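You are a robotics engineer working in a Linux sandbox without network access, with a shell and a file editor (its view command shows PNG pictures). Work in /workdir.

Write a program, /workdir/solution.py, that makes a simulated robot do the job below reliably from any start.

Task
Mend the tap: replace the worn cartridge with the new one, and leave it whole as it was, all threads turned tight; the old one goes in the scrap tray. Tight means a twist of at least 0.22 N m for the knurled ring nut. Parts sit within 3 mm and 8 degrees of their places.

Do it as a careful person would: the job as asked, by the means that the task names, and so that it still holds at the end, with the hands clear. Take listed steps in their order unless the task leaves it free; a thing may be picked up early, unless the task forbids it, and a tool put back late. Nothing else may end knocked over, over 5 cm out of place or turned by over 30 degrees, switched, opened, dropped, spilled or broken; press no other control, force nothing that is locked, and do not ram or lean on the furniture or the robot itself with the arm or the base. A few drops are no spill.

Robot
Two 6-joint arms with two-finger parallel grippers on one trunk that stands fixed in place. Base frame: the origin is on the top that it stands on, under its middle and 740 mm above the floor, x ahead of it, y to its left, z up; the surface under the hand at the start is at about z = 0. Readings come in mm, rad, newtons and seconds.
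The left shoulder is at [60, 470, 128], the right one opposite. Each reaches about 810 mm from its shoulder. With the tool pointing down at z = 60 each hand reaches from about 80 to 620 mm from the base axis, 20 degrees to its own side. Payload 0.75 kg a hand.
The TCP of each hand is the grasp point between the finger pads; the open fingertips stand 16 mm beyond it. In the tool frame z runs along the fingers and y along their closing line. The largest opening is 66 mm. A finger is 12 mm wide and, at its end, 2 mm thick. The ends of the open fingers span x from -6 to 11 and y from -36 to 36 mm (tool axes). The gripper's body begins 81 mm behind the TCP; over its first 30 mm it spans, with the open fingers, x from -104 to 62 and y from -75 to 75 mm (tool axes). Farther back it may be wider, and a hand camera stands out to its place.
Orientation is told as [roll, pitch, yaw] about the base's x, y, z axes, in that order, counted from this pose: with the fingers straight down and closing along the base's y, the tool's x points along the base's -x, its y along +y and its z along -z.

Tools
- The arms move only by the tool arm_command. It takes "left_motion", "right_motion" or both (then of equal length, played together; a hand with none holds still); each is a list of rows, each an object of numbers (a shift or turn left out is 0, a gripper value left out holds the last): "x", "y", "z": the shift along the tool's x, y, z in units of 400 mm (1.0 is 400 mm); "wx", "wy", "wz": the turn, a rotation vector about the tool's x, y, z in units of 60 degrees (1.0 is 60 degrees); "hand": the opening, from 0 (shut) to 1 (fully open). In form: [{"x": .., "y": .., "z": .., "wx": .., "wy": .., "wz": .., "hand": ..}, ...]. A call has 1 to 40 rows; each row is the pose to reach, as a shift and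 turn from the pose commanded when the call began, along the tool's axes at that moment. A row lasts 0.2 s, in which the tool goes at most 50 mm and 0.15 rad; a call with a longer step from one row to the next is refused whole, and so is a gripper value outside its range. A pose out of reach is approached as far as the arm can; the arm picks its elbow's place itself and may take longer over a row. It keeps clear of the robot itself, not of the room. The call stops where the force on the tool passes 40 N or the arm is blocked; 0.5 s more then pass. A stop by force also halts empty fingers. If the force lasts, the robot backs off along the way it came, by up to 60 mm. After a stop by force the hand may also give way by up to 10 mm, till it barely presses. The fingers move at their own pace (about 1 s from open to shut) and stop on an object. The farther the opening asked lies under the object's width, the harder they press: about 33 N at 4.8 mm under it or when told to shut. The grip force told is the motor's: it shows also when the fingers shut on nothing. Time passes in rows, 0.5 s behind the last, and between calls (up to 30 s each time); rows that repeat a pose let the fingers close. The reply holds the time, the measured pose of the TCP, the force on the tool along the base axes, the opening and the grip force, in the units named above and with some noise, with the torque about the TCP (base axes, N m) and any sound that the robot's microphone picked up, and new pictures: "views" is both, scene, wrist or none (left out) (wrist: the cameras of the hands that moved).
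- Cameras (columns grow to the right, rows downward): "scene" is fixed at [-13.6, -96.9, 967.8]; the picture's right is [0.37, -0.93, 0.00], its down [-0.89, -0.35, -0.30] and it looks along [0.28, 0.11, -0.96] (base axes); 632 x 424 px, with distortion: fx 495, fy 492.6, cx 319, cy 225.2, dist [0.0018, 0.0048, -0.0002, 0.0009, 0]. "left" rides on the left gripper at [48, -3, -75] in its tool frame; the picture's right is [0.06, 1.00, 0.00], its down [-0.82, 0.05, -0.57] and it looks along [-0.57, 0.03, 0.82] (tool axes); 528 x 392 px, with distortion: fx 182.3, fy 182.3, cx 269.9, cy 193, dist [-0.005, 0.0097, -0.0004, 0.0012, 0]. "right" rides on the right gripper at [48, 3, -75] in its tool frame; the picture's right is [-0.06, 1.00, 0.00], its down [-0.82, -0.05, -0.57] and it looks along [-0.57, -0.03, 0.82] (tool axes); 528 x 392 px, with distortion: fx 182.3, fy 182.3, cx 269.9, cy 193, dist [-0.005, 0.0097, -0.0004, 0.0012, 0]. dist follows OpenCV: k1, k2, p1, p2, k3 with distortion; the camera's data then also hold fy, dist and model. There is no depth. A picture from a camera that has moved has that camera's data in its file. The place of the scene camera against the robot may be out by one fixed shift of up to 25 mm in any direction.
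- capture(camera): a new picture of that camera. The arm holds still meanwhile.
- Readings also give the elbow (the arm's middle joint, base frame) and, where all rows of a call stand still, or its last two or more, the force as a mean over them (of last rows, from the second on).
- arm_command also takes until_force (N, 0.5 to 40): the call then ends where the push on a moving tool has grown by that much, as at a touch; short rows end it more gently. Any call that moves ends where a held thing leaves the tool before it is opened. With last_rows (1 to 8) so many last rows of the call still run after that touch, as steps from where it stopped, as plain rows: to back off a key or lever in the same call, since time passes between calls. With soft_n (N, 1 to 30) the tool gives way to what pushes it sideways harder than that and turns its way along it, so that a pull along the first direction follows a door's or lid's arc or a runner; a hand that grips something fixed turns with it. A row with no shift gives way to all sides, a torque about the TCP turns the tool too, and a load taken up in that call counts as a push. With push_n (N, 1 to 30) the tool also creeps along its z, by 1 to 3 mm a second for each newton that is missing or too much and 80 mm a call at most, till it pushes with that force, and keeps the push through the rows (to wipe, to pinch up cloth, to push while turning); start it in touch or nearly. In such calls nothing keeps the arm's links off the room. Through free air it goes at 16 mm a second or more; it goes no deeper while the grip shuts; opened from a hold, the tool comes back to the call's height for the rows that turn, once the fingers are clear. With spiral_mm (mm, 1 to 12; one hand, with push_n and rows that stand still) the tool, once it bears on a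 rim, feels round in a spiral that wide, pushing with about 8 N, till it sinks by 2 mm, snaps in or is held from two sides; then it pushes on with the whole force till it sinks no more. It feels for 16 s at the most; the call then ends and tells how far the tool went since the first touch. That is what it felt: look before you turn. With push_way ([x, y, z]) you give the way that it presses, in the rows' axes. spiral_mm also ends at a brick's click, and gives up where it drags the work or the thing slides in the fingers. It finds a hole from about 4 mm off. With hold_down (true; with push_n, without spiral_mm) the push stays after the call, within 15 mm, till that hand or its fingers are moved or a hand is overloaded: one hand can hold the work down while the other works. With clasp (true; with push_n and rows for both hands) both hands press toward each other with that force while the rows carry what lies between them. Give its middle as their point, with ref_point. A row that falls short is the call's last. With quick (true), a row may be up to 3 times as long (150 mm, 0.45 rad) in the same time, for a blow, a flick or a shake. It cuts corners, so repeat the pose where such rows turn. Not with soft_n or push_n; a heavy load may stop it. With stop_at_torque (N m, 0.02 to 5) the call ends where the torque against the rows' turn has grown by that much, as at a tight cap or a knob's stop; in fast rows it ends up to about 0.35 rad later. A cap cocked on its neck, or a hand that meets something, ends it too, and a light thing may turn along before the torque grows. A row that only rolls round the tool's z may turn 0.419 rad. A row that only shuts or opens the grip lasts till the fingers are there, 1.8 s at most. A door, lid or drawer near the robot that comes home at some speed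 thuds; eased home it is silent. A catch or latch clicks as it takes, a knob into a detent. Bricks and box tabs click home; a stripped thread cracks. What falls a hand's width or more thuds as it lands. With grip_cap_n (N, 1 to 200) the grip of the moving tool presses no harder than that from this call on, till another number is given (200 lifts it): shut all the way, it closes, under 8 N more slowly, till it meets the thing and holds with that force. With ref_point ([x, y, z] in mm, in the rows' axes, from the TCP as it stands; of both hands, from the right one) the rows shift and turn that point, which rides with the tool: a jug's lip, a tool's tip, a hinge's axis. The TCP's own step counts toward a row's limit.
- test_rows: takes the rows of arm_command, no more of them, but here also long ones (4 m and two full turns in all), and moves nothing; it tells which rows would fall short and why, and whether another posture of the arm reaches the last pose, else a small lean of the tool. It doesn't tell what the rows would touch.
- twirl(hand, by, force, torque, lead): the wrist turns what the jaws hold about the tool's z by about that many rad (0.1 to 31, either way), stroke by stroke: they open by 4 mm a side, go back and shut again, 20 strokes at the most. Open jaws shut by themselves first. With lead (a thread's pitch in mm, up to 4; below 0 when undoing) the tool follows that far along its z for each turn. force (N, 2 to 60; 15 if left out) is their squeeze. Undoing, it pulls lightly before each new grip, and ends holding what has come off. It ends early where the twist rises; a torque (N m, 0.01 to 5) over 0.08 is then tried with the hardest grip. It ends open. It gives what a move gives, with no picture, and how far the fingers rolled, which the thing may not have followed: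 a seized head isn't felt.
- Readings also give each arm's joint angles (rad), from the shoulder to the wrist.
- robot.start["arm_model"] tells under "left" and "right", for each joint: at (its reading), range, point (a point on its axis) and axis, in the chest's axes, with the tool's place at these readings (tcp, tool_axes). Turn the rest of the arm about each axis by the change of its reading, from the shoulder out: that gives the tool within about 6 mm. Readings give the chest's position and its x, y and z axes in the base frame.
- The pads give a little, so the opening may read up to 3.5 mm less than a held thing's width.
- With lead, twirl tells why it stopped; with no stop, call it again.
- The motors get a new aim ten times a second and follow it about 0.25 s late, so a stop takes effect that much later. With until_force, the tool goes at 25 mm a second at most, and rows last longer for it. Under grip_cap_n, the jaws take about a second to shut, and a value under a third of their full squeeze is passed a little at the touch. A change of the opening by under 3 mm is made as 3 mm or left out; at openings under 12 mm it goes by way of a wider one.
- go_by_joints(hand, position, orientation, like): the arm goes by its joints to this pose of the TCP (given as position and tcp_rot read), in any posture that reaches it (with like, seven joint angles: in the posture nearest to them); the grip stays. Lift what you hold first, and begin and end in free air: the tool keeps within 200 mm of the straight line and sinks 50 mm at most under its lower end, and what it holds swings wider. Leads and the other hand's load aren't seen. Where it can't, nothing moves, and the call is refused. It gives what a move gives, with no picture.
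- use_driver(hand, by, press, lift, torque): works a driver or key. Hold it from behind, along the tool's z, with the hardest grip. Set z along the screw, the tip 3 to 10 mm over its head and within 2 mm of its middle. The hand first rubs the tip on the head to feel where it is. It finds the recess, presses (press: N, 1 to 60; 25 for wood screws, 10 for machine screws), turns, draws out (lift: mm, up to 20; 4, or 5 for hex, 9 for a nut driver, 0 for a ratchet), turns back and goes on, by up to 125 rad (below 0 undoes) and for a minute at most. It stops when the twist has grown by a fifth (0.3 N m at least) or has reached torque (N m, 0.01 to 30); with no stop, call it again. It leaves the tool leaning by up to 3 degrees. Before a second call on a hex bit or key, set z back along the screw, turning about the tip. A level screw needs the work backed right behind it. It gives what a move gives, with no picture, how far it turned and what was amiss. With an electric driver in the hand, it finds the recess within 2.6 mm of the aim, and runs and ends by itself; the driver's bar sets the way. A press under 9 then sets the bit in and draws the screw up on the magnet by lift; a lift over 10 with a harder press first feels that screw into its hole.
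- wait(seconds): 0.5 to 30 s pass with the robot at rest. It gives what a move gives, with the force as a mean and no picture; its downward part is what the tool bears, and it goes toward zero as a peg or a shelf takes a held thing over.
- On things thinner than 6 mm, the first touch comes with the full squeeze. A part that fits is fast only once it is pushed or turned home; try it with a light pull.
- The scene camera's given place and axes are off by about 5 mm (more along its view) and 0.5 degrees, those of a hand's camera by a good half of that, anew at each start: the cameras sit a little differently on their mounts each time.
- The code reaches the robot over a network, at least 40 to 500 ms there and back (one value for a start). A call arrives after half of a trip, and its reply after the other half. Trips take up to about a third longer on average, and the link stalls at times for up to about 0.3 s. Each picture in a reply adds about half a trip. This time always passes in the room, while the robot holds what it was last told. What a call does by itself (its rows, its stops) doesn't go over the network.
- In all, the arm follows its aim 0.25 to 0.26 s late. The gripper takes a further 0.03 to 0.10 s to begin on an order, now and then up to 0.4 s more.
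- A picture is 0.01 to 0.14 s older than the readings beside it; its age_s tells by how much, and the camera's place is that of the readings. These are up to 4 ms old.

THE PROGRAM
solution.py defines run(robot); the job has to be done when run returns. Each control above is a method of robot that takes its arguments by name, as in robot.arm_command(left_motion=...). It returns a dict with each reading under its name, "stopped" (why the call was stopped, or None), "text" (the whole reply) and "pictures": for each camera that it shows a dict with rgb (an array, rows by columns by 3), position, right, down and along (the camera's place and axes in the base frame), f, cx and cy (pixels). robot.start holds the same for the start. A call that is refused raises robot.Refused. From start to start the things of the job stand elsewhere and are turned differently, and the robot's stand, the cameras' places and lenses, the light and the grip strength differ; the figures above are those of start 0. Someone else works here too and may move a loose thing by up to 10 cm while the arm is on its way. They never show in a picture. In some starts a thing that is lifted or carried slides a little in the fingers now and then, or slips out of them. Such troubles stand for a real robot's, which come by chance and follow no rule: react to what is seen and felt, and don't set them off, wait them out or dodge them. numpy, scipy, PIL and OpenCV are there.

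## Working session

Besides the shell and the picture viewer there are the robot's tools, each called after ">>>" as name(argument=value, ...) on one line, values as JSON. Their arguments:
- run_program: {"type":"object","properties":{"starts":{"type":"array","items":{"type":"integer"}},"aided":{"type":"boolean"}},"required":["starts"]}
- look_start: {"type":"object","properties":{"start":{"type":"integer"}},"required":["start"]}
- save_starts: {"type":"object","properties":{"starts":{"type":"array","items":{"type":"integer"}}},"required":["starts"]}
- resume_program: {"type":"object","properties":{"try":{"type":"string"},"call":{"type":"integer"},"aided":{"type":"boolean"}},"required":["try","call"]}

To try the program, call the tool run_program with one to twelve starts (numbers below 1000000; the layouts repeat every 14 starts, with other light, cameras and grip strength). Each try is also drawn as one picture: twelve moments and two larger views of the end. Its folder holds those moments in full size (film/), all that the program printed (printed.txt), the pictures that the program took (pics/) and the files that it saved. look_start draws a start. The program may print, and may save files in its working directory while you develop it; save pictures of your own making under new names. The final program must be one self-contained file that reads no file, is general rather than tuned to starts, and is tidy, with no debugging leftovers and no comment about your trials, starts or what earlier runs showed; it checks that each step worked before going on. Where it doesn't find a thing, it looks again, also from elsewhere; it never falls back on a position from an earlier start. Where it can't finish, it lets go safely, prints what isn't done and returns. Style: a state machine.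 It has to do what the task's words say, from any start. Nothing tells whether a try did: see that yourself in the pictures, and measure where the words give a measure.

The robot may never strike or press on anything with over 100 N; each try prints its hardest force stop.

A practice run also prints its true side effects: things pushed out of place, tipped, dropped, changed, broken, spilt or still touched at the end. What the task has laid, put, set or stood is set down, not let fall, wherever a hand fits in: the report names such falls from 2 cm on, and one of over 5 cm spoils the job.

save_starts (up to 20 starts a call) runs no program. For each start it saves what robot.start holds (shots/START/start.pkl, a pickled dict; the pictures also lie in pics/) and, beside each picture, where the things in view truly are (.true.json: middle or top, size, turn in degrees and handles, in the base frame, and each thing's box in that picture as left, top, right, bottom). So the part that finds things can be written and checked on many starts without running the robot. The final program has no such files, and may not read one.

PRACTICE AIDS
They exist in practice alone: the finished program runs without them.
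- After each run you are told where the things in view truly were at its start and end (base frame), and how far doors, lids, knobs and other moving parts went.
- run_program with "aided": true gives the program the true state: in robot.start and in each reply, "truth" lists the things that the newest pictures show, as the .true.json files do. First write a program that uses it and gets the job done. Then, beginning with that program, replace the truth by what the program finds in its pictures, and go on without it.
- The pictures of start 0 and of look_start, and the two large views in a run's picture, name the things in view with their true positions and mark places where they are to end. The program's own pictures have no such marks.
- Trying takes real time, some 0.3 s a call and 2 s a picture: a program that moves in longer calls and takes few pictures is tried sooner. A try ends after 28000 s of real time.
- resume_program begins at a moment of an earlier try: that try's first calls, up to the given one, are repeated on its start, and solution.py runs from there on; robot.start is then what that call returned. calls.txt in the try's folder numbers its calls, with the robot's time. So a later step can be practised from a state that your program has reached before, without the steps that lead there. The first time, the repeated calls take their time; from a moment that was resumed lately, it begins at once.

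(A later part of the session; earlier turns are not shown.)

```bash
cd /workdir; cat src/a_geom.py src/b_*.py src/c_shapes.py
```

```text
"""Replace the cartridge of a mixer tap with a two-armed robot.

The hand cameras do the measuring: edges of known shapes (the fingers, the tap's foot plate, the round
parts) are fitted to the pictures, which tells how far the arm's readings are from the truth and where
things are.  A state machine takes the tap apart, swaps the cartridge and builds the tap up again, and
checks every step by sight and by feel.  Lengths are in mm, angles in rad, poses are 4 x 4 matrices.
"""
import copy

import cv2
import numpy as np
from scipy import ndimage
from scipy.optimize import least_squares
from scipy.spatial.transform import Rotation

DEG = np.pi / 180
UP = np.array([0.0, 0.0, 1.0])
FINGERS_DOWN = np.diag([-1.0, 1.0, -1.0])


# ---------------------------------------------------------------- geometry

def turn(vector):
    return cv2.Rodrigues(np.asarray(vector, float))[0]


def turn_of(matrix):
    return Rotation.from_matrix(matrix).as_rotvec()


def pose(position=(0, 0, 0), rotation=None):
    out = np.eye(4)
    out[:3, 3] = position
    if rotation is not None:
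        out[:3, :3] = rotation
    return out


def nudge(x):
    """The pose made of a shift x[:3] and a rotation vector x[3:]."""
    return pose(x[:3], turn(x[3:]))


def gap_between(start, goal):
    """The shift and turn, along the outer axes, that take one pose to the other."""
    return np.r_[goal[:3, 3] - start[:3, 3], turn_of(goal[:3, :3] @ start[:3, :3].T)]


def apart(one, other):
    """How far two poses are from each other, a turn of one degree counting as one mm."""
    return norm(gap_between(one, other) / np.repeat([1, DEG], 3))


def moved(start, x):
    """The pose after a shift and a turn about its own origin, along the outer axes."""
    return pose(start[:3, 3] + x[:3], turn(x[3:]) @ start[:3, :3])


def carry(frame, points):
    return np.asarray(points, float) @ frame[:3, :3].T + frame[:3, 3]


def inverse(frame):
    return pose(-frame[:3, :3].T @ frame[:3, 3], frame[:3, :3].T)


def norm(v):
    return float(np.linalg.norm(v))


def wrap(angle):
    return (angle + np.pi) % (2 * np.pi) - np.pi


def heading(v):
    return float(np.arctan2(v[1], v[0]))


def along(angle):
    return np.array([np.cos(angle), np.sin(angle), 0.0])


def upright(position, yaw=0.0):
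    return pose(position, turn(yaw * UP))


def level_with(frame, onto):
    """A pose at the origin of onto and with its z, turned as little as can be from that of frame."""
    return pose(onto[:3, 3], turn(np.cross(frame[:3, 2], onto[:3, 2])) @ frame[:3, :3])


def hand_down(position, yaw):
    """A tool pose with the fingers straight down and the camera looking towards yaw."""
    return pose(position, turn(yaw * UP) @ FINGERS_DOWN)


def yaw_of_hand(tool):
    return heading(-tool[:3, 0])


def lean_of(frame):
    return float(np.arccos(np.clip(abs(frame[2, 2]), 0, 1)))


# ---------------------------------------------------------------- pictures

def tones_of(rgb):
    """Greenness, warmth and brightness of each pixel on a log scale, counted from those of the green table."""
    red, green, blue = np.log(cv2.GaussianBlur(rgb, (0, 0), 0.9) + 6).transpose(2, 0, 1)
    tones = np.dstack([green - (red + blue) / 2, red - blue, (red + green + blue) / 3])
    some = tones[::3, ::3].reshape(-1, 3)
    some = some[(some[:, 2] > 3.4) & (np.abs(some[:, 1]) < 0.5) & (some[:, 0] > 0.1)]
    return tones - (np.median(some, 0) if len(some) > 300 else np.float32([0.2, 0.05, 4.8]))


def likeness(tones, colour):
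    """How well tones match a colour given as the lowest and highest tones that it has: 0 to 1."""
    low, high = np.float32(colour)
    return np.exp(-((np.maximum(np.maximum(low - tones, tones - high), 0) / np.float32([0.05, 0.12, 0.2])) ** 2).sum(-1))


TABLE = (-0.05, -0.2, -1.1), (0.3, 0.3, 0.9)
SLATE = (-0.3, -0.3, -1.5), (-0.15, 0.2, 0.4)
CHROME = (-0.4, -0.3, -2.0), (-0.15, 0.4, 1.5)
BRASS = (-0.35, 0.5, -1.8), (0.5, 2.2, 1.2)
BROWN = (-0.35, 0.05, -1.8), (-0.13, 0.8, 0.9)
BLUE = (-0.6, -2.5, -2.2), (0.1, -0.7, 0.5)
PAPER = (-0.45, -0.3, -0.1), (-0.1, 0.5, 1.5)
RED = (-1.5, 0.9, -2.2), (-0.5, 2.8, 0.5)


class Picture:
    """One camera picture, its lens and its stated place."""

    def __init__(self, data):
        self.rgb = np.asarray(data["rgb"], np.float32)
        self.height, self.width = self.rgb.shape[:2]
        self.focal = np.array([data["f"], data.get("fy", data["f"])], float)
        self.centre = np.array([data["cx"], data["cy"]], float) - 0.5
        self.dist = np.asarray(data.get("dist", np.zeros(5)), float)
        u, _, vt = np.linalg.svd(np.array([data["right"], data["down"], data["along"]], float).T)
        self.place = pose(data["position"], u @ vt)
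        self.smooth = cv2.GaussianBlur(self.rgb, (0, 0), 0.6)
        self.tones = tones_of(self.rgb)

    def project(self, points):
        """Pixels of points given in the camera's frame."""
        z = np.maximum(points[..., 2], 1.0)
        x, y = np.clip(points[..., 0] / z, -3, 3), np.clip(points[..., 1] / z, -3, 3)
        k1, k2, p1, p2, k3 = self.dist
        r2 = x * x + y * y
        radial = 1 + r2 * (k1 + r2 * (k2 + r2 * k3))
        u = x * radial + 2 * p1 * x * y + p2 * (r2 + 2 * x * x)
        v = y * radial + 2 * p2 * x * y + p1 * (r2 + 2 * y * y)
        return np.stack([u, v], -1) * self.focal + self.centre

    def rays(self, pixels):
        matrix = np.array([[self.focal[0], 0, self.centre[0]], [0, self.focal[1], self.centre[1]], [0, 0, 1]])
        flat = cv2.undistortPoints(np.asarray(pixels, float).reshape(-1, 1, 2), matrix, self.dist)[:, 0]
        return np.c_[flat, np.ones(len(flat))]

    def on_level(self, place, pixels, z):
        """Where the rays through these pixels meet the level z, for a camera at place."""
        rays = self.rays(pixels) @ place[:3, :3].T
        return place[:3, 3] + rays * ((z - place[2, 3]) / np.minimum(rays[:, 2], -1e-3))[:, None]

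    def holds(self, pixels, margin=2):
        u, v = pixels[..., 0], pixels[..., 1]
        return (u > margin) & (v > margin) & (u < self.width - 1 - margin) & (v < self.height - 1 - margin)


def sample(image, pixels):
    """Bilinear values of an image at an array of pixels."""
    flat = np.asarray(pixels, np.float32).reshape(-1, 2)
    rows = -(-len(flat) // 1024)
    grid = np.resize(flat, (rows, 1024, 2))
    values = cv2.remap(image, grid, None, cv2.INTER_LINEAR, borderMode=cv2.BORDER_REPLICATE)
    return values.reshape((rows * 1024,) + image.shape[2:])[:len(flat)].reshape(pixels.shape[:-1] + image.shape[2:])


# ---------------------------------------------------------------- fitting edges

ANY = (0.0, 0.0, 0.0)
BRIGHTER = (0.3, 0.5, 0.2)
GREENER = (-1.0, 2.0, -1.0)


class Edges:
    """Points on the edges of a shape, each with its direction and the colour change that is expected
    on crossing it from left to right in the picture's sense (ANY if that is not known)."""

    def __init__(self, points, tangents, change=ANY, label=0):
        self.points = np.asarray(points, float).reshape(-1, 3)
        self.tangents = np.array(np.broadcast_to(tangents, self.points.shape), float)
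        self.change = np.array(np.broadcast_to(change, self.points.shape), float)
        self.label = np.array(np.broadcast_to(label, len(self.points)))

    def __add__(self, other):
        return Edges(*(np.concatenate([getattr(self, key), getattr(other, key)])
                       for key in ("points", "tangents", "change", "label")))

    def __getitem__(self, keep):
        return Edges(self.points[keep], self.tangents[keep], self.change[keep], self.label[keep])

    def __len__(self):
        return len(self.points)

    def seen(self, picture, frame):
        """Pixels and unit normals of the points, for the shape at frame in the camera's axes."""
        pixels = picture.project(carry(frame, self.points))
        ahead = picture.project(carry(frame, self.points + 0.1 * self.tangents)) - pixels
        ahead /= np.linalg.norm(ahead, axis=1)[:, None] + 1e-9
        return pixels, np.c_[ahead[:, 1], -ahead[:, 0]]


def line(a, b, count, change=ANY, label=0, span=(0.06, 0.94)):
    a, b = np.asarray(a, float), np.asarray(b, float)
    return Edges(a + np.linspace(*span, count)[:, None] * (b - a), (b - a) / norm(b - a), change, label)


def ring(radius, z, count=48, change=ANY, label=0):
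    a = np.linspace(0, 2 * np.pi, count, endpoint=False)
    return Edges(np.c_[radius * np.cos(a), radius * np.sin(a), np.full(count, z)],
                 np.c_[np.sin(a), -np.cos(a), np.zeros(count)], change, label)


def hidden(points, eye, solids):
    """Which points are hidden from the eye, or nearly, by upright cylinders (x, y, radius, bottom, top)."""
    out = np.zeros(len(points), bool)
    way = eye - points
    rise = np.where(np.abs(way[:, 2]) < 1e-6, 1e-6, way[:, 2])
    length = np.linalg.norm(way, axis=1)
    for x, y, radius, bottom, top in solids:
        flat = points[:, :2] - (x, y)
        a, b = (bottom + 0.8 - points[:, 2]) / rise, (top - 0.8 - points[:, 2]) / rise
        first, last = np.maximum(np.minimum(a, b), 0), np.minimum(np.maximum(a, b), 1)
        t = np.clip(-(flat * way[:, :2]).sum(1) / ((way[:, :2] ** 2).sum(1) + 1e-9), first, last)
        margin = np.clip(0.06 * t * length - 1.5, -0.8, 2.5)
        out |= (last > first) & (np.linalg.norm(flat + t[:, None] * way[:, :2], axis=1) < radius + margin)
    return out


def contrast(picture, pixels, normals, change, half=0.6):
    """How strongly the picture changes across the edge points, in the way that is expected."""
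    step = sample(picture.smooth, pixels + half * normals) - sample(picture.smooth, pixels - half * normals)
    return np.where(change.any(-1), (step * change).sum(-1), np.sqrt((step ** 2).mean(-1)))


def find_edges(picture, pixels, normals, change, reach):
    """The offset along each normal to the best edge within reach, and that edge's strength."""
    offsets = np.arange(-reach - 1, reach + 1.01, 0.25)
    profile = contrast(picture, pixels[:, None] + normals[:, None] * offsets[:, None], normals[:, None],
                       change[:, None])
    peak = np.zeros_like(profile, bool)
    peak[:, 1:-1] = (profile[:, 1:-1] >= profile[:, :-2]) & (profile[:, 1:-1] >= profile[:, 2:])
    merit = np.where(peak & (np.abs(offsets) <= reach), profile, 0) * np.exp(-0.7 * (offsets / reach) ** 2)
    best = merit.argmax(1)
    strength = np.where(merit.max(1) > 0, profile[np.arange(len(best)), best], 0)
    weight = np.maximum(profile - 0.7 * strength[:, None], 0) * (np.abs(offsets - offsets[best][:, None]) <= 1)
    return (weight * offsets).sum(1) / (weight.sum(1) + 1e-9), strength


class Fit:
    """The result of fit_edges: the pose and, for each label, the share of points that lie on an edge."""

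    def __init__(self, frame, x, edges, good):
        self.frame, self.x, self.edges, self.good = frame, x, edges, good

    def share(self, *labels):
        chosen = np.isin(self.edges.label, labels) if labels else np.ones(len(self.good), bool)
        return float(self.good[chosen].mean()) if chosen.sum() >= 5 else 0.0

    def count(self, *labels):
        return int((self.good & np.isin(self.edges.label, labels)).sum())


def fit_edges(picture, frame_of, edges_of, spread, x=None, reaches=(4, 2.5, 1.5, 1.5), faint=3.0):
    """Finds the parameters x at which the shape's edges lie on the picture's.

    frame_of(x) is the shape's pose in the camera's axes, edges_of(pose) are its edges in view, and
    spread tells how far from zero each parameter is expected to be."""
    spread = np.asarray(spread, float)
    x = np.zeros(len(spread)) if x is None else np.array(x, float)
    for reach in reaches:
        edges = edges_of(frame_of(x))
        if len(edges) < 8:
            return Fit(frame_of(x), x, edges, np.zeros(len(edges), bool))
        pixels, normals = edges.seen(picture, frame_of(x))
        offset, strength = find_edges(picture, pixels, normals, edges.change, reach)
        targets = pixels + normals * offset[:, None]
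        trust = np.clip(strength / faint - 1, 0, 1)

        def misses(y):
            return ((picture.project(carry(frame_of(y), edges.points)) - targets) * normals).sum(1)

        for width in (reach, reach / 2, reach / 3):
            miss = misses(x)
            slope = np.array([misses(x + 1e-3 * step) - miss for step in np.diag(spread)]).T / 1e-3
            weight = trust / (1 + (miss / width) ** 2) ** 2 / 0.7 ** 2
            x -= spread * np.linalg.solve(slope.T * weight @ slope + np.eye(len(x)),
                                          slope.T @ (weight * miss) + x / spread)
    return Fit(frame_of(x), x, edges, (trust > 0.3) & (np.abs(misses(x)) < 0.9))


def merits(picture, edges, frames, half=1.5, enough=25.0):
    """How well the edges match the picture at each of many poses."""
    frames = np.asarray(frames)
    axes = frames[:, :3, :3].transpose(0, 2, 1)
    points = edges.points @ axes + frames[:, None, :3, 3]
    pixels = picture.project(points)
    ahead = picture.project(points + 0.1 * edges.tangents @ axes) - pixels
    ahead /= np.linalg.norm(ahead, axis=-1, keepdims=True) + 1e-9
    normals = np.stack([ahead[..., 1], -ahead[..., 0]], -1)
    values = contrast(picture, pixels, normals, edges.change[None], half)
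    return (np.tanh(values / enough) * picture.holds(pixels)).mean(1)


def grid(*axes):
    return np.stack(np.meshgrid(*axes, indexing="ij"), -1).reshape(-1, len(axes))


def steps(limit, size):
    return np.arange(-round(limit / size), round(limit / size) + 1) * size


def shifted(frame, shifts):
    """Many copies of a pose, shifted along the outer axes."""
    frames = np.repeat(frame[None], len(shifts), 0)
    frames[:, :3, 3] += shifts
    return frames


# ---------------------------------------------------------------- the fingers

OPEN = 66.0
# Corners of a finger's outline in the tool frame; y counts outwards from the gripping face.
FINGER = np.array([[22.9, 13.6, -39.7], [8.9, 0.0, 15.1], [-1.4, 0.0, 15.2], [-13.3, 0.0, -56.3]])


def finger_corners(gap, side):
    return (FINGER + [0, gap / 2, 0]) * [1, side, 1]


def finger_edges(gap):
    edges = None
    for side in (-1, 1):
        outer, tip_near, tip_far, root = finger_corners(gap, side)
        change = -side * np.array(BRIGHTER)
        for piece in (line(outer, tip_near, 20, change, span=(0.2, 0.95)),
                      line(tip_near, tip_far, 5, change, span=(0.25, 0.75)),
                      line(tip_far, root, 30, change, span=(0.03, 0.8))):
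            edges = piece if edges is None else edges + piece
    return edges


def fit_mount(picture, stated, gap):
    """The camera's true pose on the hand, from the outline of the open fingers; None if it isn't seen."""
    edges = finger_edges(gap)
    shifts = grid(steps(9, 1.5), steps(9, 1.5), steps(14, 2))
    frames = shifted(inverse(stated), -shifts @ stated[:3, :3])
    start = shifts[merits(picture, edges, frames, 3.0).argmax()]
    fit = fit_edges(picture, lambda x: inverse(moved(stated, x)), lambda frame: edges,
                    [3, 3, 5] + [0.4 * DEG] * 3, np.r_[start, 0, 0, 0], (6, 4, 2.5, 1.5))
    return inverse(fit.frame) if fit.share() > 0.75 else None


def behind_fingers(picture, mount, gap, pixels, margin=3):
    """Which pixels the fingers cover, or lie too close to them."""
    out = np.zeros(len(pixels), bool)
    for side in (-1, 1):
        corners = picture.project(carry(inverse(mount), finger_corners(gap, side)))
        inside = np.ones(len(pixels), bool)
        for a, b in zip(corners, corners[1:]):
            normal = np.array([b[1] - a[1], a[0] - b[0]]) / norm(b - a)
            inside &= -side * (pixels - a) @ normal < margin
        out |= inside
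    return out


# ---------------------------------------------------------------- the tap and its parts

def spots(radius, z, count):
    return ring(radius, z, count).points


class Shape:
    """A thing's edges, and the upright cylinders that fill it.  Its origin is the foot of its axis."""

    def __init__(self, edges, solids, matt=False):
        self.edges, self.solids, self.matt = edges, np.array(solids, float), matt

    def outline(self, eye):
        """The edges, with the sides of the cylinders if those stand out from the background."""
        edges = self.edges
        for _, _, radius, bottom, top in self.solids if self.matt else ():
            if norm(eye[:2]) > 1.3 * radius:
                for side in (-1, 1):
                    foot = radius * along(heading(eye) + side * np.arccos(radius / norm(eye[:2])))
                    edges = edges + line(foot + bottom * UP, foot + top * UP, int((top - bottom) / 3), span=(0.15, 0.85))
        return edges


class Part(Shape):
    """A loose part.  face are points of its upper side that show its colour, around are points just beside it.
    On the tap its foot is guided from the height entry down to its seat; grip is the TCP's height over its foot."""

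    def __init__(self, name, shape, colour, face, around, entry, seat, grip):
        super().__init__(shape.edges, shape.solids, shape.matt)
        self.name, self.colour, self.face, self.around = name, colour, face, around
        self.entry, self.seat, self.grip = entry, seat, grip
        self.radius, self.height = self.solids[0, 2], self.solids[:, 4].max()
        self.middle = self.solids[0, 4] / 2 * UP
        self.has_handle = bool(self.solids[:, 0].any())
        self.shell = np.concatenate([spots(radius, z, 16 if radius > 10 else 4) + (x, y, 0)
                                     for x, y, radius, *ends in self.solids for z in ends])

    def resting(self, rotation):
        """The pose in which the part, turned like this, rests on the table with its middle over the origin."""
        x, y, _ = rotation @ self.middle
        return pose((-x, -y, -(self.shell @ rotation[2]).min()), rotation)

    def rests(self):
        """The ways in which the part can lie on the table, upright first, each with the yaws that tell it apart."""
        every = np.arange(0, 2 * np.pi, 6 * DEG)
        standing = [np.eye(3)] + [turn((np.pi, 0, 0))] * bool(self.height < 2 * self.radius)
        lying = [turn((side * np.pi / 2, 0, 0)) @ turn(-side * 8 * DEG * UP) for side in (1, -1)[:1 + self.has_handle]]
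        return ([(self.resting(rotation), every if self.has_handle else [0.0]) for rotation in standing]
                + [(self.resting(rotation), every) for rotation in lying])


class Plate(Shape):
    """The tap's foot plate with its two tabs.  The spout, which points along x, is among its solids."""

    def __init__(self):
        pieces = [line(np.r_[side * np.array(a), z], np.r_[side * np.array(b), z], count, GREENER, span=span)
                  for a, b, z, count, span in (((-60, 50), (60, 50), 8, 30, (0.04, 0.96)),
                                               ((60, 50), (60, 14), 8, 10, (0.08, 0.95)),
                                               ((60, -14), (60, -50), 8, 10, (0.05, 0.92)),
                                               ((63, 12), (82, 12), 4, 4, (0.1, 0.85)),
                                               ((82, 12), (82, -12), 4, 6, (0.15, 0.85)),
                                               ((82, -12), (63, -12), 4, 4, (0.15, 0.9)))
                  for side in (-1, 1)]
        spout = [(x, 0, 13, 45, 78) for x in range(30, 110, 10)] + [(110, 0, 14, 35, 72)]
        super().__init__(sum(pieces[1:], pieces[0]), [(0, 0, 31, 9, 13)] + spout)

    def outline(self, eye):
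        """Where a side of the plate faces the eye, its lower edge borders on the table."""
        edges = self.edges[:]
        edges.points = edges.points.copy()
        edges.points[((eye - edges.points) * np.cross(UP, edges.tangents)).sum(1) > 0, 2] = 0.3
        return edges


def handle_edges():
    corners = [(24, 9.1, 17), (84.5, 8.4, 22), (84.5, -8.4, 22), (24, -9.1, 17)]
    return line(*corners[:2], 20) + line(*corners[1:3], 6, span=(0.2, 0.8)) + line(*corners[2:], 20)


PLATE = Plate()
BODY = Shape(ring(27.65, 78) + ring(20.6, 96.5), [(0, 0, 28, 8, 78), (0, 0, 20.6, 78, 96.5)])
NECK_TOP = 96.5
CARTRIDGE = Shape(ring(17.0, 32.4) + ring(11.2, 41.9, 32) + ring(4.85, 61, 16) + ring(17.2, 0.3, 36),
                  [(0, 0, 17.5, 0, 32.4), (0, 0, 11.2, 32.4, 41.9), (0, 0, 5, 41.9, 61)], matt=True)


def tap_parts():
    """The worn and the new cartridge, the ring nut, the shroud and the lever."""
    cartridge = dict(shape=CARTRIDGE, face=np.r_[spots(14, 32, 10), spots(8, 42, 6)], around=spots(27, 24, 16),
                     entry=NECK_TOP, seat=78, grip=37)
    nut = Shape(ring(24.2, 28) + ring(12.5, 28, 24) + ring(24.75, 0) + ring(21, 0), [(0, 0, 25, 0, 28)], matt=True)
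    shroud = Shape(ring(27.9, 42) + ring(12.8, 42, 24) + ring(26.2, 0), [(0, 0, 28.5, 0, 42)])
    lever = Shape(ring(17.95, 25) + ring(20.95, 21.8) + ring(20.9, 0) + ring(5.5, 0, 16) + handle_edges(),
                  [(0, 0, 21, 0, 22), (0, 0, 18, 22, 25)] + [(x, 0, 8.5, 10, 14 + x / 12) for x in range(28, 80, 8)])
    return (Part("worn cartridge", colour=BROWN, **cartridge),
            Part("new cartridge", colour=BLUE, **cartridge),
            Part("ring nut", nut, BRASS, spots(18.5, 28, 16), spots(33, 22, 16), entry=NECK_TOP, seat=86, grip=19),
            Part("shroud", shroud, CHROME, np.r_[spots(17, 42, 8), spots(23, 42, 12)], spots(35, 42, 16),
                 entry=114, seat=78, grip=28),
            Part("lever", lever, CHROME, np.r_[spots(6, 25, 5), spots(14, 25, 11)], spots(27, 22, 16),
                 entry=140, seat=124, grip=19))
```

```bash
cd /workdir; cat src/d_sight.py src/e_arm.py
```

```text
# ---------------------------------------------------------------- seeing things

def peaks(scores, count, apart):
    """The indices of the highest scores in an array, no two of them closer than so many cells."""
    tops = np.argwhere(scores == ndimage.maximum_filter(scores, 2 * apart + 1, mode="nearest"))
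    return [tuple(top) for top in tops[np.argsort(-scores[tuple(tops.T)])[:count]]]


class View:
    """A picture taken from a known place.  screens are the (shape, pose) of things that may hide others."""

    def __init__(self, picture, place, tool=None, gap=OPEN):
        self.picture, self.place, self.tool, self.gap = picture, place, tool, gap
        self.screens = []

    def without(self, *shapes):
        """The same view, in which these shapes are not taken to hide anything."""
        view = copy.copy(self)
        view.screens = [screen for screen in self.screens if screen[0] not in shapes]
        return view

    def pixels(self, points):
        return self.picture.project(carry(inverse(self.place), points))

    def shows(self, points, screens=()):
        """Which points are in the picture with nothing known in front of them."""
        flat = np.reshape(points, (-1, 3))
        pixels = self.pixels(flat)
        out = self.picture.holds(pixels) & ((flat - self.place[:3, 3]) @ self.place[:3, 2] > 10)
        if self.tool is not None:
            out &= ~behind_fingers(self.picture, inverse(self.tool) @ self.place, self.gap, pixels)
        for shape, frame in self.screens + list(screens):
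            back = inverse(frame)
            out &= ~hidden(carry(back, flat), carry(back, self.place[:3, 3]), shape.solids)
        return out.reshape(np.shape(points)[:-1])

    def colour(self, points, colour):
        return likeness(sample(self.picture.tones, self.pixels(points)), colour)

    def share(self, points, colour):
        """The share of the visible points, along the last axis, that have this colour; less if few are visible."""
        visible = self.shows(points)
        return (self.colour(points, colour) * visible).sum(-1) / np.maximum(visible.sum(-1), 0.6 * visible.shape[-1])

    def edges(self, pieces, frame):
        """The visible edges of a thing made of (shape, pose in the thing), each labelled with its piece's number."""
        placed, found = [(shape, frame @ at) for shape, at in pieces], []
        for number, (shape, at) in enumerate(pieces):
            edges = shape.outline(carry(inverse(frame @ at), self.place[:3, 3]))
            found.append(Edges(carry(at, edges.points), edges.tangents @ at[:3, :3].T, edges.change, number))
        edges = sum(found[1:], found[0])
        return edges[self.shows(carry(frame, edges.points), placed)]

    def fit(self, pieces, guess, pivot, spread, reaches=(3, 2, 1.5)):
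        """Fits a thing that may be off its guessed pose by spread: mm along and degrees about the pivot's axes."""
        before, after = inverse(self.place) @ pivot, inverse(pivot) @ guess
        fit = fit_edges(self.picture, lambda x: before @ nudge(x) @ after,
                        lambda frame: self.edges(pieces, self.place @ frame),
                        np.array(spread) * np.repeat([1, DEG], 3), reaches=reaches)
        fit.pose = self.place @ fit.frame
        return fit

    def best_of(self, pieces, guess, frames, half=1.0):
        """Of many poses near the guess, the one at which the thing's edges match best."""
        edges = self.edges(pieces, guess)
        if len(edges) < 8:
            return guess
        return frames[merits(self.picture, edges, inverse(self.place) @ np.asarray(frames), half).argmax()]

    def best_of_each(self, pieces, guesses, shifts):
        """Of some guesses, each tried with many shifts, the pose at which the thing's edges match best."""
        best, most = guesses[0], 0.0
        for guess in guesses:
            edges, frames = self.edges(pieces, guess), shifted(guess, shifts)
            if len(edges) >= 8:
                values = merits(self.picture, edges, inverse(self.place) @ frames, 1.5)
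                if values.max() > most:
                    best, most = frames[values.argmax()], values.max()
        return best


def alone(shape):
    return [(shape, np.eye(4))]


CELL = 3.0
TABLE_CELLS = grid(np.arange(-60, 700, CELL), np.arange(-600, 600, CELL), [0.0]).reshape(254, 400, 3)


def box_template(length, width, yaw, band):
    """Two kernels that average over a band just inside, and just outside, a rectangle's border."""
    offsets = steps(np.hypot(length, width) / 2 + band + CELL, CELL)
    x, y, _ = (grid(offsets, offsets, [0.0]) @ turn(yaw * UP)).T.reshape(3, len(offsets), -1)
    beyond = np.maximum(np.abs(x) - length / 2, np.abs(y) - width / 2)
    bands = (beyond < -1) & (beyond > -band), (beyond > 1) & (beyond < band)
    return [np.float32(cells / cells.sum()) for cells in bands]


def find_boxes(view, length, width, z, colour, count):
    """The likeliest places of a coloured rectangle on the table, as (score, pose)."""
    points = TABLE_CELLS + z * UP
    visible = view.shows(points)
    inside, outside = (np.float32(np.where(visible, view.colour(points, each), 0.3)) for each in (colour, TABLE))
    yaws = np.arange(0, np.pi, 5 * DEG)
    scores = np.array([cv2.filter2D(inside, -1, inner) * cv2.filter2D(outside, -1, outer)
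                       for inner, outer in (box_template(length, width, yaw, 11) for yaw in yaws)])
    best = scores.max(0)
    return [(float(best[cell]), upright(TABLE_CELLS[cell], yaws[scores.argmax(0)[cell]])) for cell in peaks(best, count, 15)]


def find_leaflet(view):
    """Posts (x, y, radius, top) that cover the leaflet, which leans back from its lower edge."""
    light = view.shows(TABLE_CELLS) & (view.colour(TABLE_CELLS, PAPER) > 0.5)
    labels, _ = ndimage.label(ndimage.binary_closing(ndimage.binary_opening(light, iterations=2), iterations=5))
    sizes = np.r_[0, np.bincount(labels.ravel())[1:]]
    if sizes.max() * CELL ** 2 < 100 ** 2:
        return []
    hull = cv2.convexHull(cv2.findNonZero(np.uint8(labels == sizes.argmax())))
    sheet = cv2.fillConvexPoly(np.zeros(light.shape, np.uint8), hull, 1)
    edge = TABLE_CELLS[sheet.argmax(0), np.arange(sheet.shape[1])][sheet.any(0)]
    return [(x + depth, y, 12, 20 + 2 * depth) for x, y, _ in edge[np.linspace(0, len(edge) - 1, 24).astype(int)]
            for depth in range(10, 140, 20)]


def likely_places(view, part, near, reach):
    """Points of the table, within reach of a given one, where something of the part's colour and size stands."""
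    offsets = steps(reach, CELL)
    feet = (near * [1, 1, 0] + grid(offsets, offsets, [0.0])).reshape(len(offsets), -1, 1, 3)
    hopeful = view.colour(feet + part.face[::3], part.colour).mean(-1) > 0.15
    hopeful[hopeful] = np.maximum(*(view.colour(feet[hopeful] + part.around[::2], each) for each in (TABLE, RED))).mean(-1) > 0.2
    scores = np.zeros(hopeful.shape)
    if hopeful.any():
        ground = sum(view.share(feet[hopeful] + part.around, each) for each in (TABLE, RED))
        scores[hopeful] = view.share(feet[hopeful] + part.face, part.colour) * ground
    return [feet[cell][0] for cell in peaks(scores, 4, 5) if scores[cell] > 0.15]


def fit_resting(view, part, place, rest, yaws):
    """The fit of a part that lies about at a place, in a given way."""
    shifts = grid(steps(10, 2), steps(10, 2), [0.0])
    guess = view.best_of_each(alone(part), [upright(place, yaw) @ rest for yaw in yaws], shifts)
    guess = view.best_of(alone(part), guess, shifted(guess, grid(steps(4, 1), steps(4, 1), steps(6, 3))))
    fit = view.fit(alone(part), guess, upright(carry(guess, part.middle)), [3, 3, 3, 0.7, 0.7, 5])
    fit.score = fit.share() * min(1, len(fit.edges) / 50) * min(1, 1.5 * view.share(carry(fit.pose, part.face), part.colour))
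    return fit


def find_part(view, part, near, reach, tumbled=False):
    """The fit of a part on the table within reach of a point, upright unless it has tumbled; None if none is seen."""
    view = view.without(part)
    fits = [fit_resting(view, part, place, rest, yaws) for place in likely_places(view, part, near, reach)
            for rest, yaws in part.rests()[:None if tumbled else 1]]
    fit = max(fits, key=lambda each: each.score, default=None)
    return fit if fit and fit.score > 0.45 else None


def find_held(view, part, guess):
    """The fit of the part between the fingers, which may have slid and swung from its guessed pose in the tool."""
    view = view.without(part)
    tries = [view.tool @ nudge(np.array([x, 0, z, 0, swing * DEG, 0])) @ guess
             for x, z, swing in grid(steps(9, 1), steps(12, 1.5), steps(18, 3))]
    expected = view.tool @ guess
    fits = [view.fit(alone(part), start, view.tool, [3, 0.7, 3, 0.7, 5, 5])
            for start in (expected, view.best_of(alone(part), expected, tries))]
    return max(fits, key=lambda fit: fit.share())


def tap_pieces(stack):
    """The tap with the parts that are on it, for fitting.  Piece 0 is the plate."""
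    return [(PLATE, np.eye(4)), (BODY, np.eye(4))] + [(part, upright(part.seat * UP)) for part in stack]


def fit_tap_afresh(view, stack):
    """The fit of the tap in a hand camera's picture, wherever it stands; None if it isn't clearly there."""
    pieces = tap_pieces(stack)
    for _, box in find_boxes(view, 120, 100, 8, SLATE, 3):
        fits = []
        for quarter in range(4):
            guess = box @ upright((0, 0, 0), quarter * np.pi / 2)
            guess = view.fit(pieces[:1], guess, guess, [8, 8, 15, 2, 2, 6], (8, 5, 3, 2)).pose
            leans = [guess @ nudge(np.r_[0, 0, 0, lean, 0]) for lean in grid(steps(7, 0.5), steps(7, 0.5)) * DEG]
            guess = view.best_of(pieces[2:], guess, leans)
            fits.append(view.fit(pieces, guess, guess, [4, 4, 8, 2, 2, 2], (4, 3, 2, 1.5)))
        fit = max(fits, key=lambda each: each.good.sum() * each.share())
        if fit.share(0) > 0.7 and fit.count(0) > 45 and fit.share(len(pieces) - 1) > 0.5:
            return fit
    return None


# ---------------------------------------------------------------- the arms

JOINTS = [0, 1, 3, 4, 5, 6]
PLAY = np.array([3.0, 11.0, 7.0, 3.0, 3.0, 3.0]) * 1e-3
ROLL_RANGE = 2.85


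class Trouble(Exception):
    """A step did not work."""


class Chain:
    """The kinematics of one arm."""

    def __init__(self, start, side):
        model = start["arm_model"][side]
        chest = pose(start["chest position"], np.array(start["chest axes"]).T)
        u, _, vt = np.linalg.svd(np.array(model["tool_axes"]).T)
        self.rest = chest @ pose(model["tcp"], u @ vt)
        self.at = np.array(model["at"], float)[JOINTS]
        self.limits = np.array(model["range"], float)[JOINTS]
        self.points = carry(chest, np.array(model["point"])[JOINTS])
        self.axes = np.array(model["axis"])[JOINTS] @ chest[:3, :3].T
        self.axes /= np.linalg.norm(self.axes, axis=1)[:, None]
        self.shoulder, elbow, wrist = self.points[[1, 2, 4]]
        self.span = norm(elbow - self.shoulder) + norm(wrist - elbow)
        self.hand_length = norm(self.rest[:3, 3] - wrist)

    def forward(self, joints):
        """The tool's pose and the Jacobian."""
        frame, points, axes = np.eye(4), [], []
        for point, axis, angle in zip(self.points, self.axes, joints - self.at):
            points.append(carry(frame, point))
            axes.append(frame[:3, :3] @ axis)
            rotation = turn(axis * angle)
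            frame = frame @ pose(point - rotation @ point, rotation)
        tool, axes = frame @ self.rest, np.array(axes)
        return tool, np.vstack([np.cross(axes, tool[:3, 3] - np.array(points)).T, axes.T])

    def solve(self, goal):
        """The joint angles for a pose with the fingers pointing more or less down; None if there are none."""
        joints = self.at.copy()
        joints[0] += wrap(self.bearing(goal) - self.bearing(self.rest)) * self.axes[0, 2]
        for _ in range(30):
            tool, jacobian = self.forward(joints)
            twist = turn_of(tool[:3, :3].T @ goal[:3, :3])[2]
            if abs(twist) > 0.5:
                joints[5] += twist * (jacobian[3:, 5] @ tool[:3, 2])
                continue
            change = np.linalg.lstsq(jacobian, gap_between(tool, goal), rcond=None)[0]
            joints += change / max(1, np.abs(change).max() / 0.3)
            if np.abs(change).max() < 1e-5:
                joints[5] = wrap(joints[5])
                return joints
        return None

    def bearing(self, tool):
        return heading(tool[:3, 3] - self.shoulder)

    def roll_of(self, tool):
        return wrap(yaw_of_hand(tool) - self.bearing(tool))

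    def distance(self, point):
        return norm((point - self.shoulder)[:2])

    def ceiling(self, point):
        """The greatest height of the TCP over a point with the fingers down and the elbow still bent."""
        return self.shoulder[2] - self.hand_length + np.sqrt(max((self.span - 12) ** 2 - self.distance(point) ** 2, 0))

    def reaches(self, point, height):
        return self.distance(point) > 140 and self.ceiling(point) > height

    def allows(self, tool):
        """Whether the arm can stand at a pose with the wrist bent and no joint near the end of its range."""
        joints = self.solve(tool)
        return joints is not None and joints[4] > 0.4 and np.abs(joints[:, None] - self.limits).min() > 0.15 and \
            bool(np.all((joints > self.limits[:, 0]) & (joints < self.limits[:, 1])))

    def path(self, start, goal, pace):
        """Poses along a straight move that turns the way round that the wrist allows."""
        shift, roll = goal[:3, 3] - start[:3, 3], self.roll_of(goal) - self.roll_of(start)

        def spin(t):
            return wrap(self.bearing(pose(start[:3, 3] + t * shift)) - self.bearing(start)) + t * roll

        lean = turn_of(turn(-spin(1) * UP) @ goal[:3, :3] @ start[:3, :3].T)
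        rate = np.abs(np.diff([spin(t) for t in np.linspace(0, 1, 21)])).max() * 20 + norm(lean)
        count = int(np.ceil(max(norm(shift) / pace, rate / 0.125, 0.01)))
        return [pose(start[:3, 3] + t * shift, turn(spin(t) * UP) @ turn(t * lean) @ start[:3, :3])
                for t in np.cumsum([0, 0.5] + [1] * (count - 1) + [0.5]) / count]


class Link:
    """The robot's controls and its newest readings."""

    def __init__(self, robot):
        self.robot = robot
        self.readings = dict(robot.start)
        self.heard = ""

    def call(self, control, **arguments):
        reply = getattr(self.robot, control)(**arguments)
        self.readings.update(reply)
        self.heard += " ".join(line for line in reply.get("text", "").splitlines() if line.startswith("heard"))
        return reply


class Arm:
    """One arm.  Its poses are true ones, as far as its errors have been measured."""

    def __init__(self, link, side):
        self.link, self.side = link, side
        self.chain = Chain(link.robot.start, side)
        self.offsets, self.camera_tilt, self.slack = np.zeros(6), np.zeros(2), np.zeros(6)
        self.part, self.grasp, self.width = None, None, 0.0
        self.measured = False
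        picture = Picture(link.robot.start["pictures"][side])
        self.stated_mount = inverse(self.reading) @ picture.place
        self.mount = fit_mount(picture, self.stated_mount, self.gap)

    def value(self, name):
        return np.array(self.link.readings[f"{self.side}_{name}"], float)

    @property
    def joints(self):
        return self.value("joint angles")[JOINTS]

    @property
    def gap(self):
        return float(self.value("finger_gap"))

    @property
    def reading(self):
        rotation = Rotation.from_euler("xyz", self.value("tcp_rot")).as_matrix() @ FINGERS_DOWN
        return pose(self.value("position"), rotation)

    @property
    def tool(self):
        return self.reading @ self.error(self.joints, self.offsets)

    @property
    def load(self):
        """The pose of the part in the hand."""
        return self.tool @ self.grasp

    def error(self, joints, offsets):
        """The tool's true pose in the frame that is read."""
        return inverse(self.chain.forward(joints)[0]) @ self.chain.forward(joints + offsets)[0]

    def camera(self, tilt):
        """The camera's pose on the hand."""
        return nudge(np.r_[0, 0, 0, tilt, 0]) @ (self.stated_mount if self.mount is None else self.mount)

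    def send(self, shifts, opening=None, **options):
        """Plays rows given as shifts and turns along the tool's axes; tells whether a stop that was asked for came."""
        rows = [dict(zip(("x", "y", "z", "wx", "wy", "wz"), map(float, np.r_[x[:3] / 400, x[3:] / (60 * DEG)])))
                for x in np.asarray(shifts, float)]
        if opening is not None:
            rows[0]["hand"] = float(np.clip(opening / OPEN, 0, 1))
        stopped = self.link.call("arm_command", **{f"{self.side}_motion": rows}, **options)["stopped"]
        if stopped:
            self.slack = np.zeros(6)
        if self.part and (self.gap < self.width - 7 or "left the tool" in (stopped or "")):
            raise Trouble(f"the {self.part.name} slipped in the fingers")
        if stopped and ("limit" in stopped or not {"until_force", "stop_at_torque", "push_n"} & set(options)):
            raise Trouble(f"the {self.side} arm {stopped}")
        return bool(stopped)

    def follow(self, path):
        """Moves along a list of poses from the present one, leading each joint by the play that friction gives it."""
        joints, slack = self.joints, self.slack
        jacobian = self.chain.forward(joints)[1]
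        aims = [moved(path[0], jacobian @ slack)]
        for before, frame in zip(path, path[1:]):
            change = np.linalg.lstsq(jacobian, gap_between(before, frame), rcond=None)[0]
            joints, slack = joints + change, np.clip(slack + 2 * change, -PLAY, PLAY)
            jacobian = self.chain.forward(joints)[1]
            stride = gap_between(aims[-1], moved(frame, jacobian @ slack))
            count = int(max(norm(stride[:3]) / 49, norm(stride[3:]) / 0.147)) + 1
            aims += [moved(aims[-1], stride * (k + 1) / count) for k in range(count)]
        while len(aims) > 1:
            shifts = [gap_between(np.eye(4), inverse(aims[0]) @ aim) for aim in aims[1:19]]
            self.send(shifts)
            aims = aims[len(shifts):]
        self.slack = slack

    def go(self, *goals, pace=40.0):
        """Moves in straight lines through some poses."""
        path = [self.reading]
        for goal in goals:
            joints = self.chain.solve(goal)
            error = self.error(self.joints if joints is None else joints, self.offsets)
            path += self.chain.path(path[-1], goal @ inverse(error), pace)[1:]
        self.follow(path)

    def step(self, change, pace=10.0, **options):
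        """Makes a small shift and turn, allowing for the play of the joints."""
        before, jacobian = self.reading, self.chain.forward(self.joints)[1]
        wanted = np.linalg.solve(self.chain.forward(self.joints + self.offsets)[1], change)
        asked = wanted + np.clip(np.abs(wanted) / 1.5e-3, 0, 1) * (np.sign(wanted) * PLAY - self.slack)
        x = (jacobian @ asked).reshape(2, 3) @ before[:3, :3]
        count = int(np.clip(np.ceil(max(norm(x[0]) / pace, norm(x[1]) / 0.1)), 1, 40))
        if self.send([x.ravel() * (k + 1) / count for k in range(count)], **options):
            return True
        done = np.linalg.solve(jacobian, gap_between(before, self.reading))
        self.slack = np.clip(self.slack + asked - done, -PLAY, PLAY)
        return False

    def settle(self, goal, side=1.0, height=1.5, lean=0.7, tries=6, point=(0, 0, 0)):
        """Steps to a pose till a point of the hand is within so many mm of its place, and the lean within so many
        degrees; tells how many times too far it is at the end."""
        for attempt in range(tries + 1):
            miss, turned = carry(goal, point) - carry(self.tool, point), gap_between(self.tool, goal)[3:] / DEG
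            worst = max(norm(miss[:2]) / side, abs(miss[2]) / height, norm(turned[:2]) / lean, abs(turned[2]) / 1.5)
            if worst < 1 or attempt == tries:
                return worst
            self.step(gap_between(self.tool, goal))

    def shift(self, way, pace=10.0, **options):
        return self.step(np.r_[way, 0, 0, 0], pace, **options)

    def roll(self, angle, pace=0.4, **options):
        """Turns about the tool's z: a positive angle is clockwise from above."""
        count = int(np.clip(np.ceil(abs(angle) / pace), 1, 40))
        angle = np.clip(angle, -count * pace, count * pace)
        return self.send([(0, 0, 0, 0, 0, angle * (k + 1) / count) for k in range(count)], **options)

    def press(self, force, way, rows=5, **options):
        """Pushes along a way in the base frame with a force, giving way sideways."""
        self.send([np.zeros(6)] * rows, push_n=force, push_way=[float(v) for v in way @ self.tool[:3, :3]], **options)

    def open(self, gap=OPEN):
        self.part = None
        self.send([np.zeros(6)], gap)

    def close_on(self, part, frame):
        """Grips a part that is at a known pose."""
        grasp = inverse(self.tool) @ frame
        width = part.height if abs(grasp[1, 2]) > 0.7 else 2 * part.radius
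        self.send([np.zeros(6)], 0)
        if not -5 < self.gap - width < 1.5:
            raise Trouble(f"the fingers did not close on the {part.name}")
        self.part, self.grasp, self.width = part, inverse(self.tool) @ frame, self.gap
        self.grasp[1, 3] -= carry(self.grasp, part.middle)[1]

    def look(self, screens=()):
        """A view through the hand's camera, taken at rest.  It shows anew how the part sits in the fingers."""
        self.send([np.zeros(6)], views="wrist")
        picture = Picture(self.link.readings["pictures"][self.side])
        if self.mount is None and self.gap > OPEN - 2:
            self.mount = fit_mount(picture, self.stated_mount, self.gap)
        view = View(picture, self.tool @ self.camera(self.camera_tilt), self.tool, self.gap)
        view.arm, view.joints, view.reading, view.screens = self, self.joints, self.reading, list(screens)
        if self.part:
            fit = find_held(view, self.part, self.grasp)
            view.shows_load = fit.share() > 0.45
            if view.shows_load:
                self.grasp = inverse(view.tool) @ fit.pose
            view.screens.append((self.part, self.load))
        return view


def calibrate(arms, tap, sightings):
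    """Fits the arms' joint offsets and camera tilts, and the tap's place, to (view, fit) sightings of the tap."""

    def tap_at(x):
        return upright(tap[:3, 3] * [1, 1, 0] + np.r_[x[0], x[1], 0], heading(tap[:3, 0]) + x[2] * DEG)

    def misses(x):
        errors = dict(zip(arms, x[3:].reshape(-1, 8) * DEG))
        out = [x[3:] / np.tile([1, 1, 1, 2.5, 1.5, 3, 0.5, 0.5], len(arms))]
        for view, fit in sightings:
            arm = view.arm
            seen = view.reading @ arm.error(view.joints, errors[arm][:6]) @ arm.camera(errors[arm][6:]) @ fit.frame
            miss = gap_between(seen @ pose(120 * UP), tap_at(x) @ pose(120 * UP))
            out.append(miss / np.repeat([1.0, 0.25 * DEG], 3) / max(1, norm(fit.frame[:3, 3]) / 280) ** 2)
        return np.concatenate(out)

    x = least_squares(misses, np.zeros(3 + 8 * len(arms)), loss="soft_l1", f_scale=2.0).x
    for arm, errors in zip(arms, x[3:].reshape(-1, 8) * DEG):
        arm.offsets, arm.camera_tilt = errors[:6], errors[6:]
    return tap_at(x)
```

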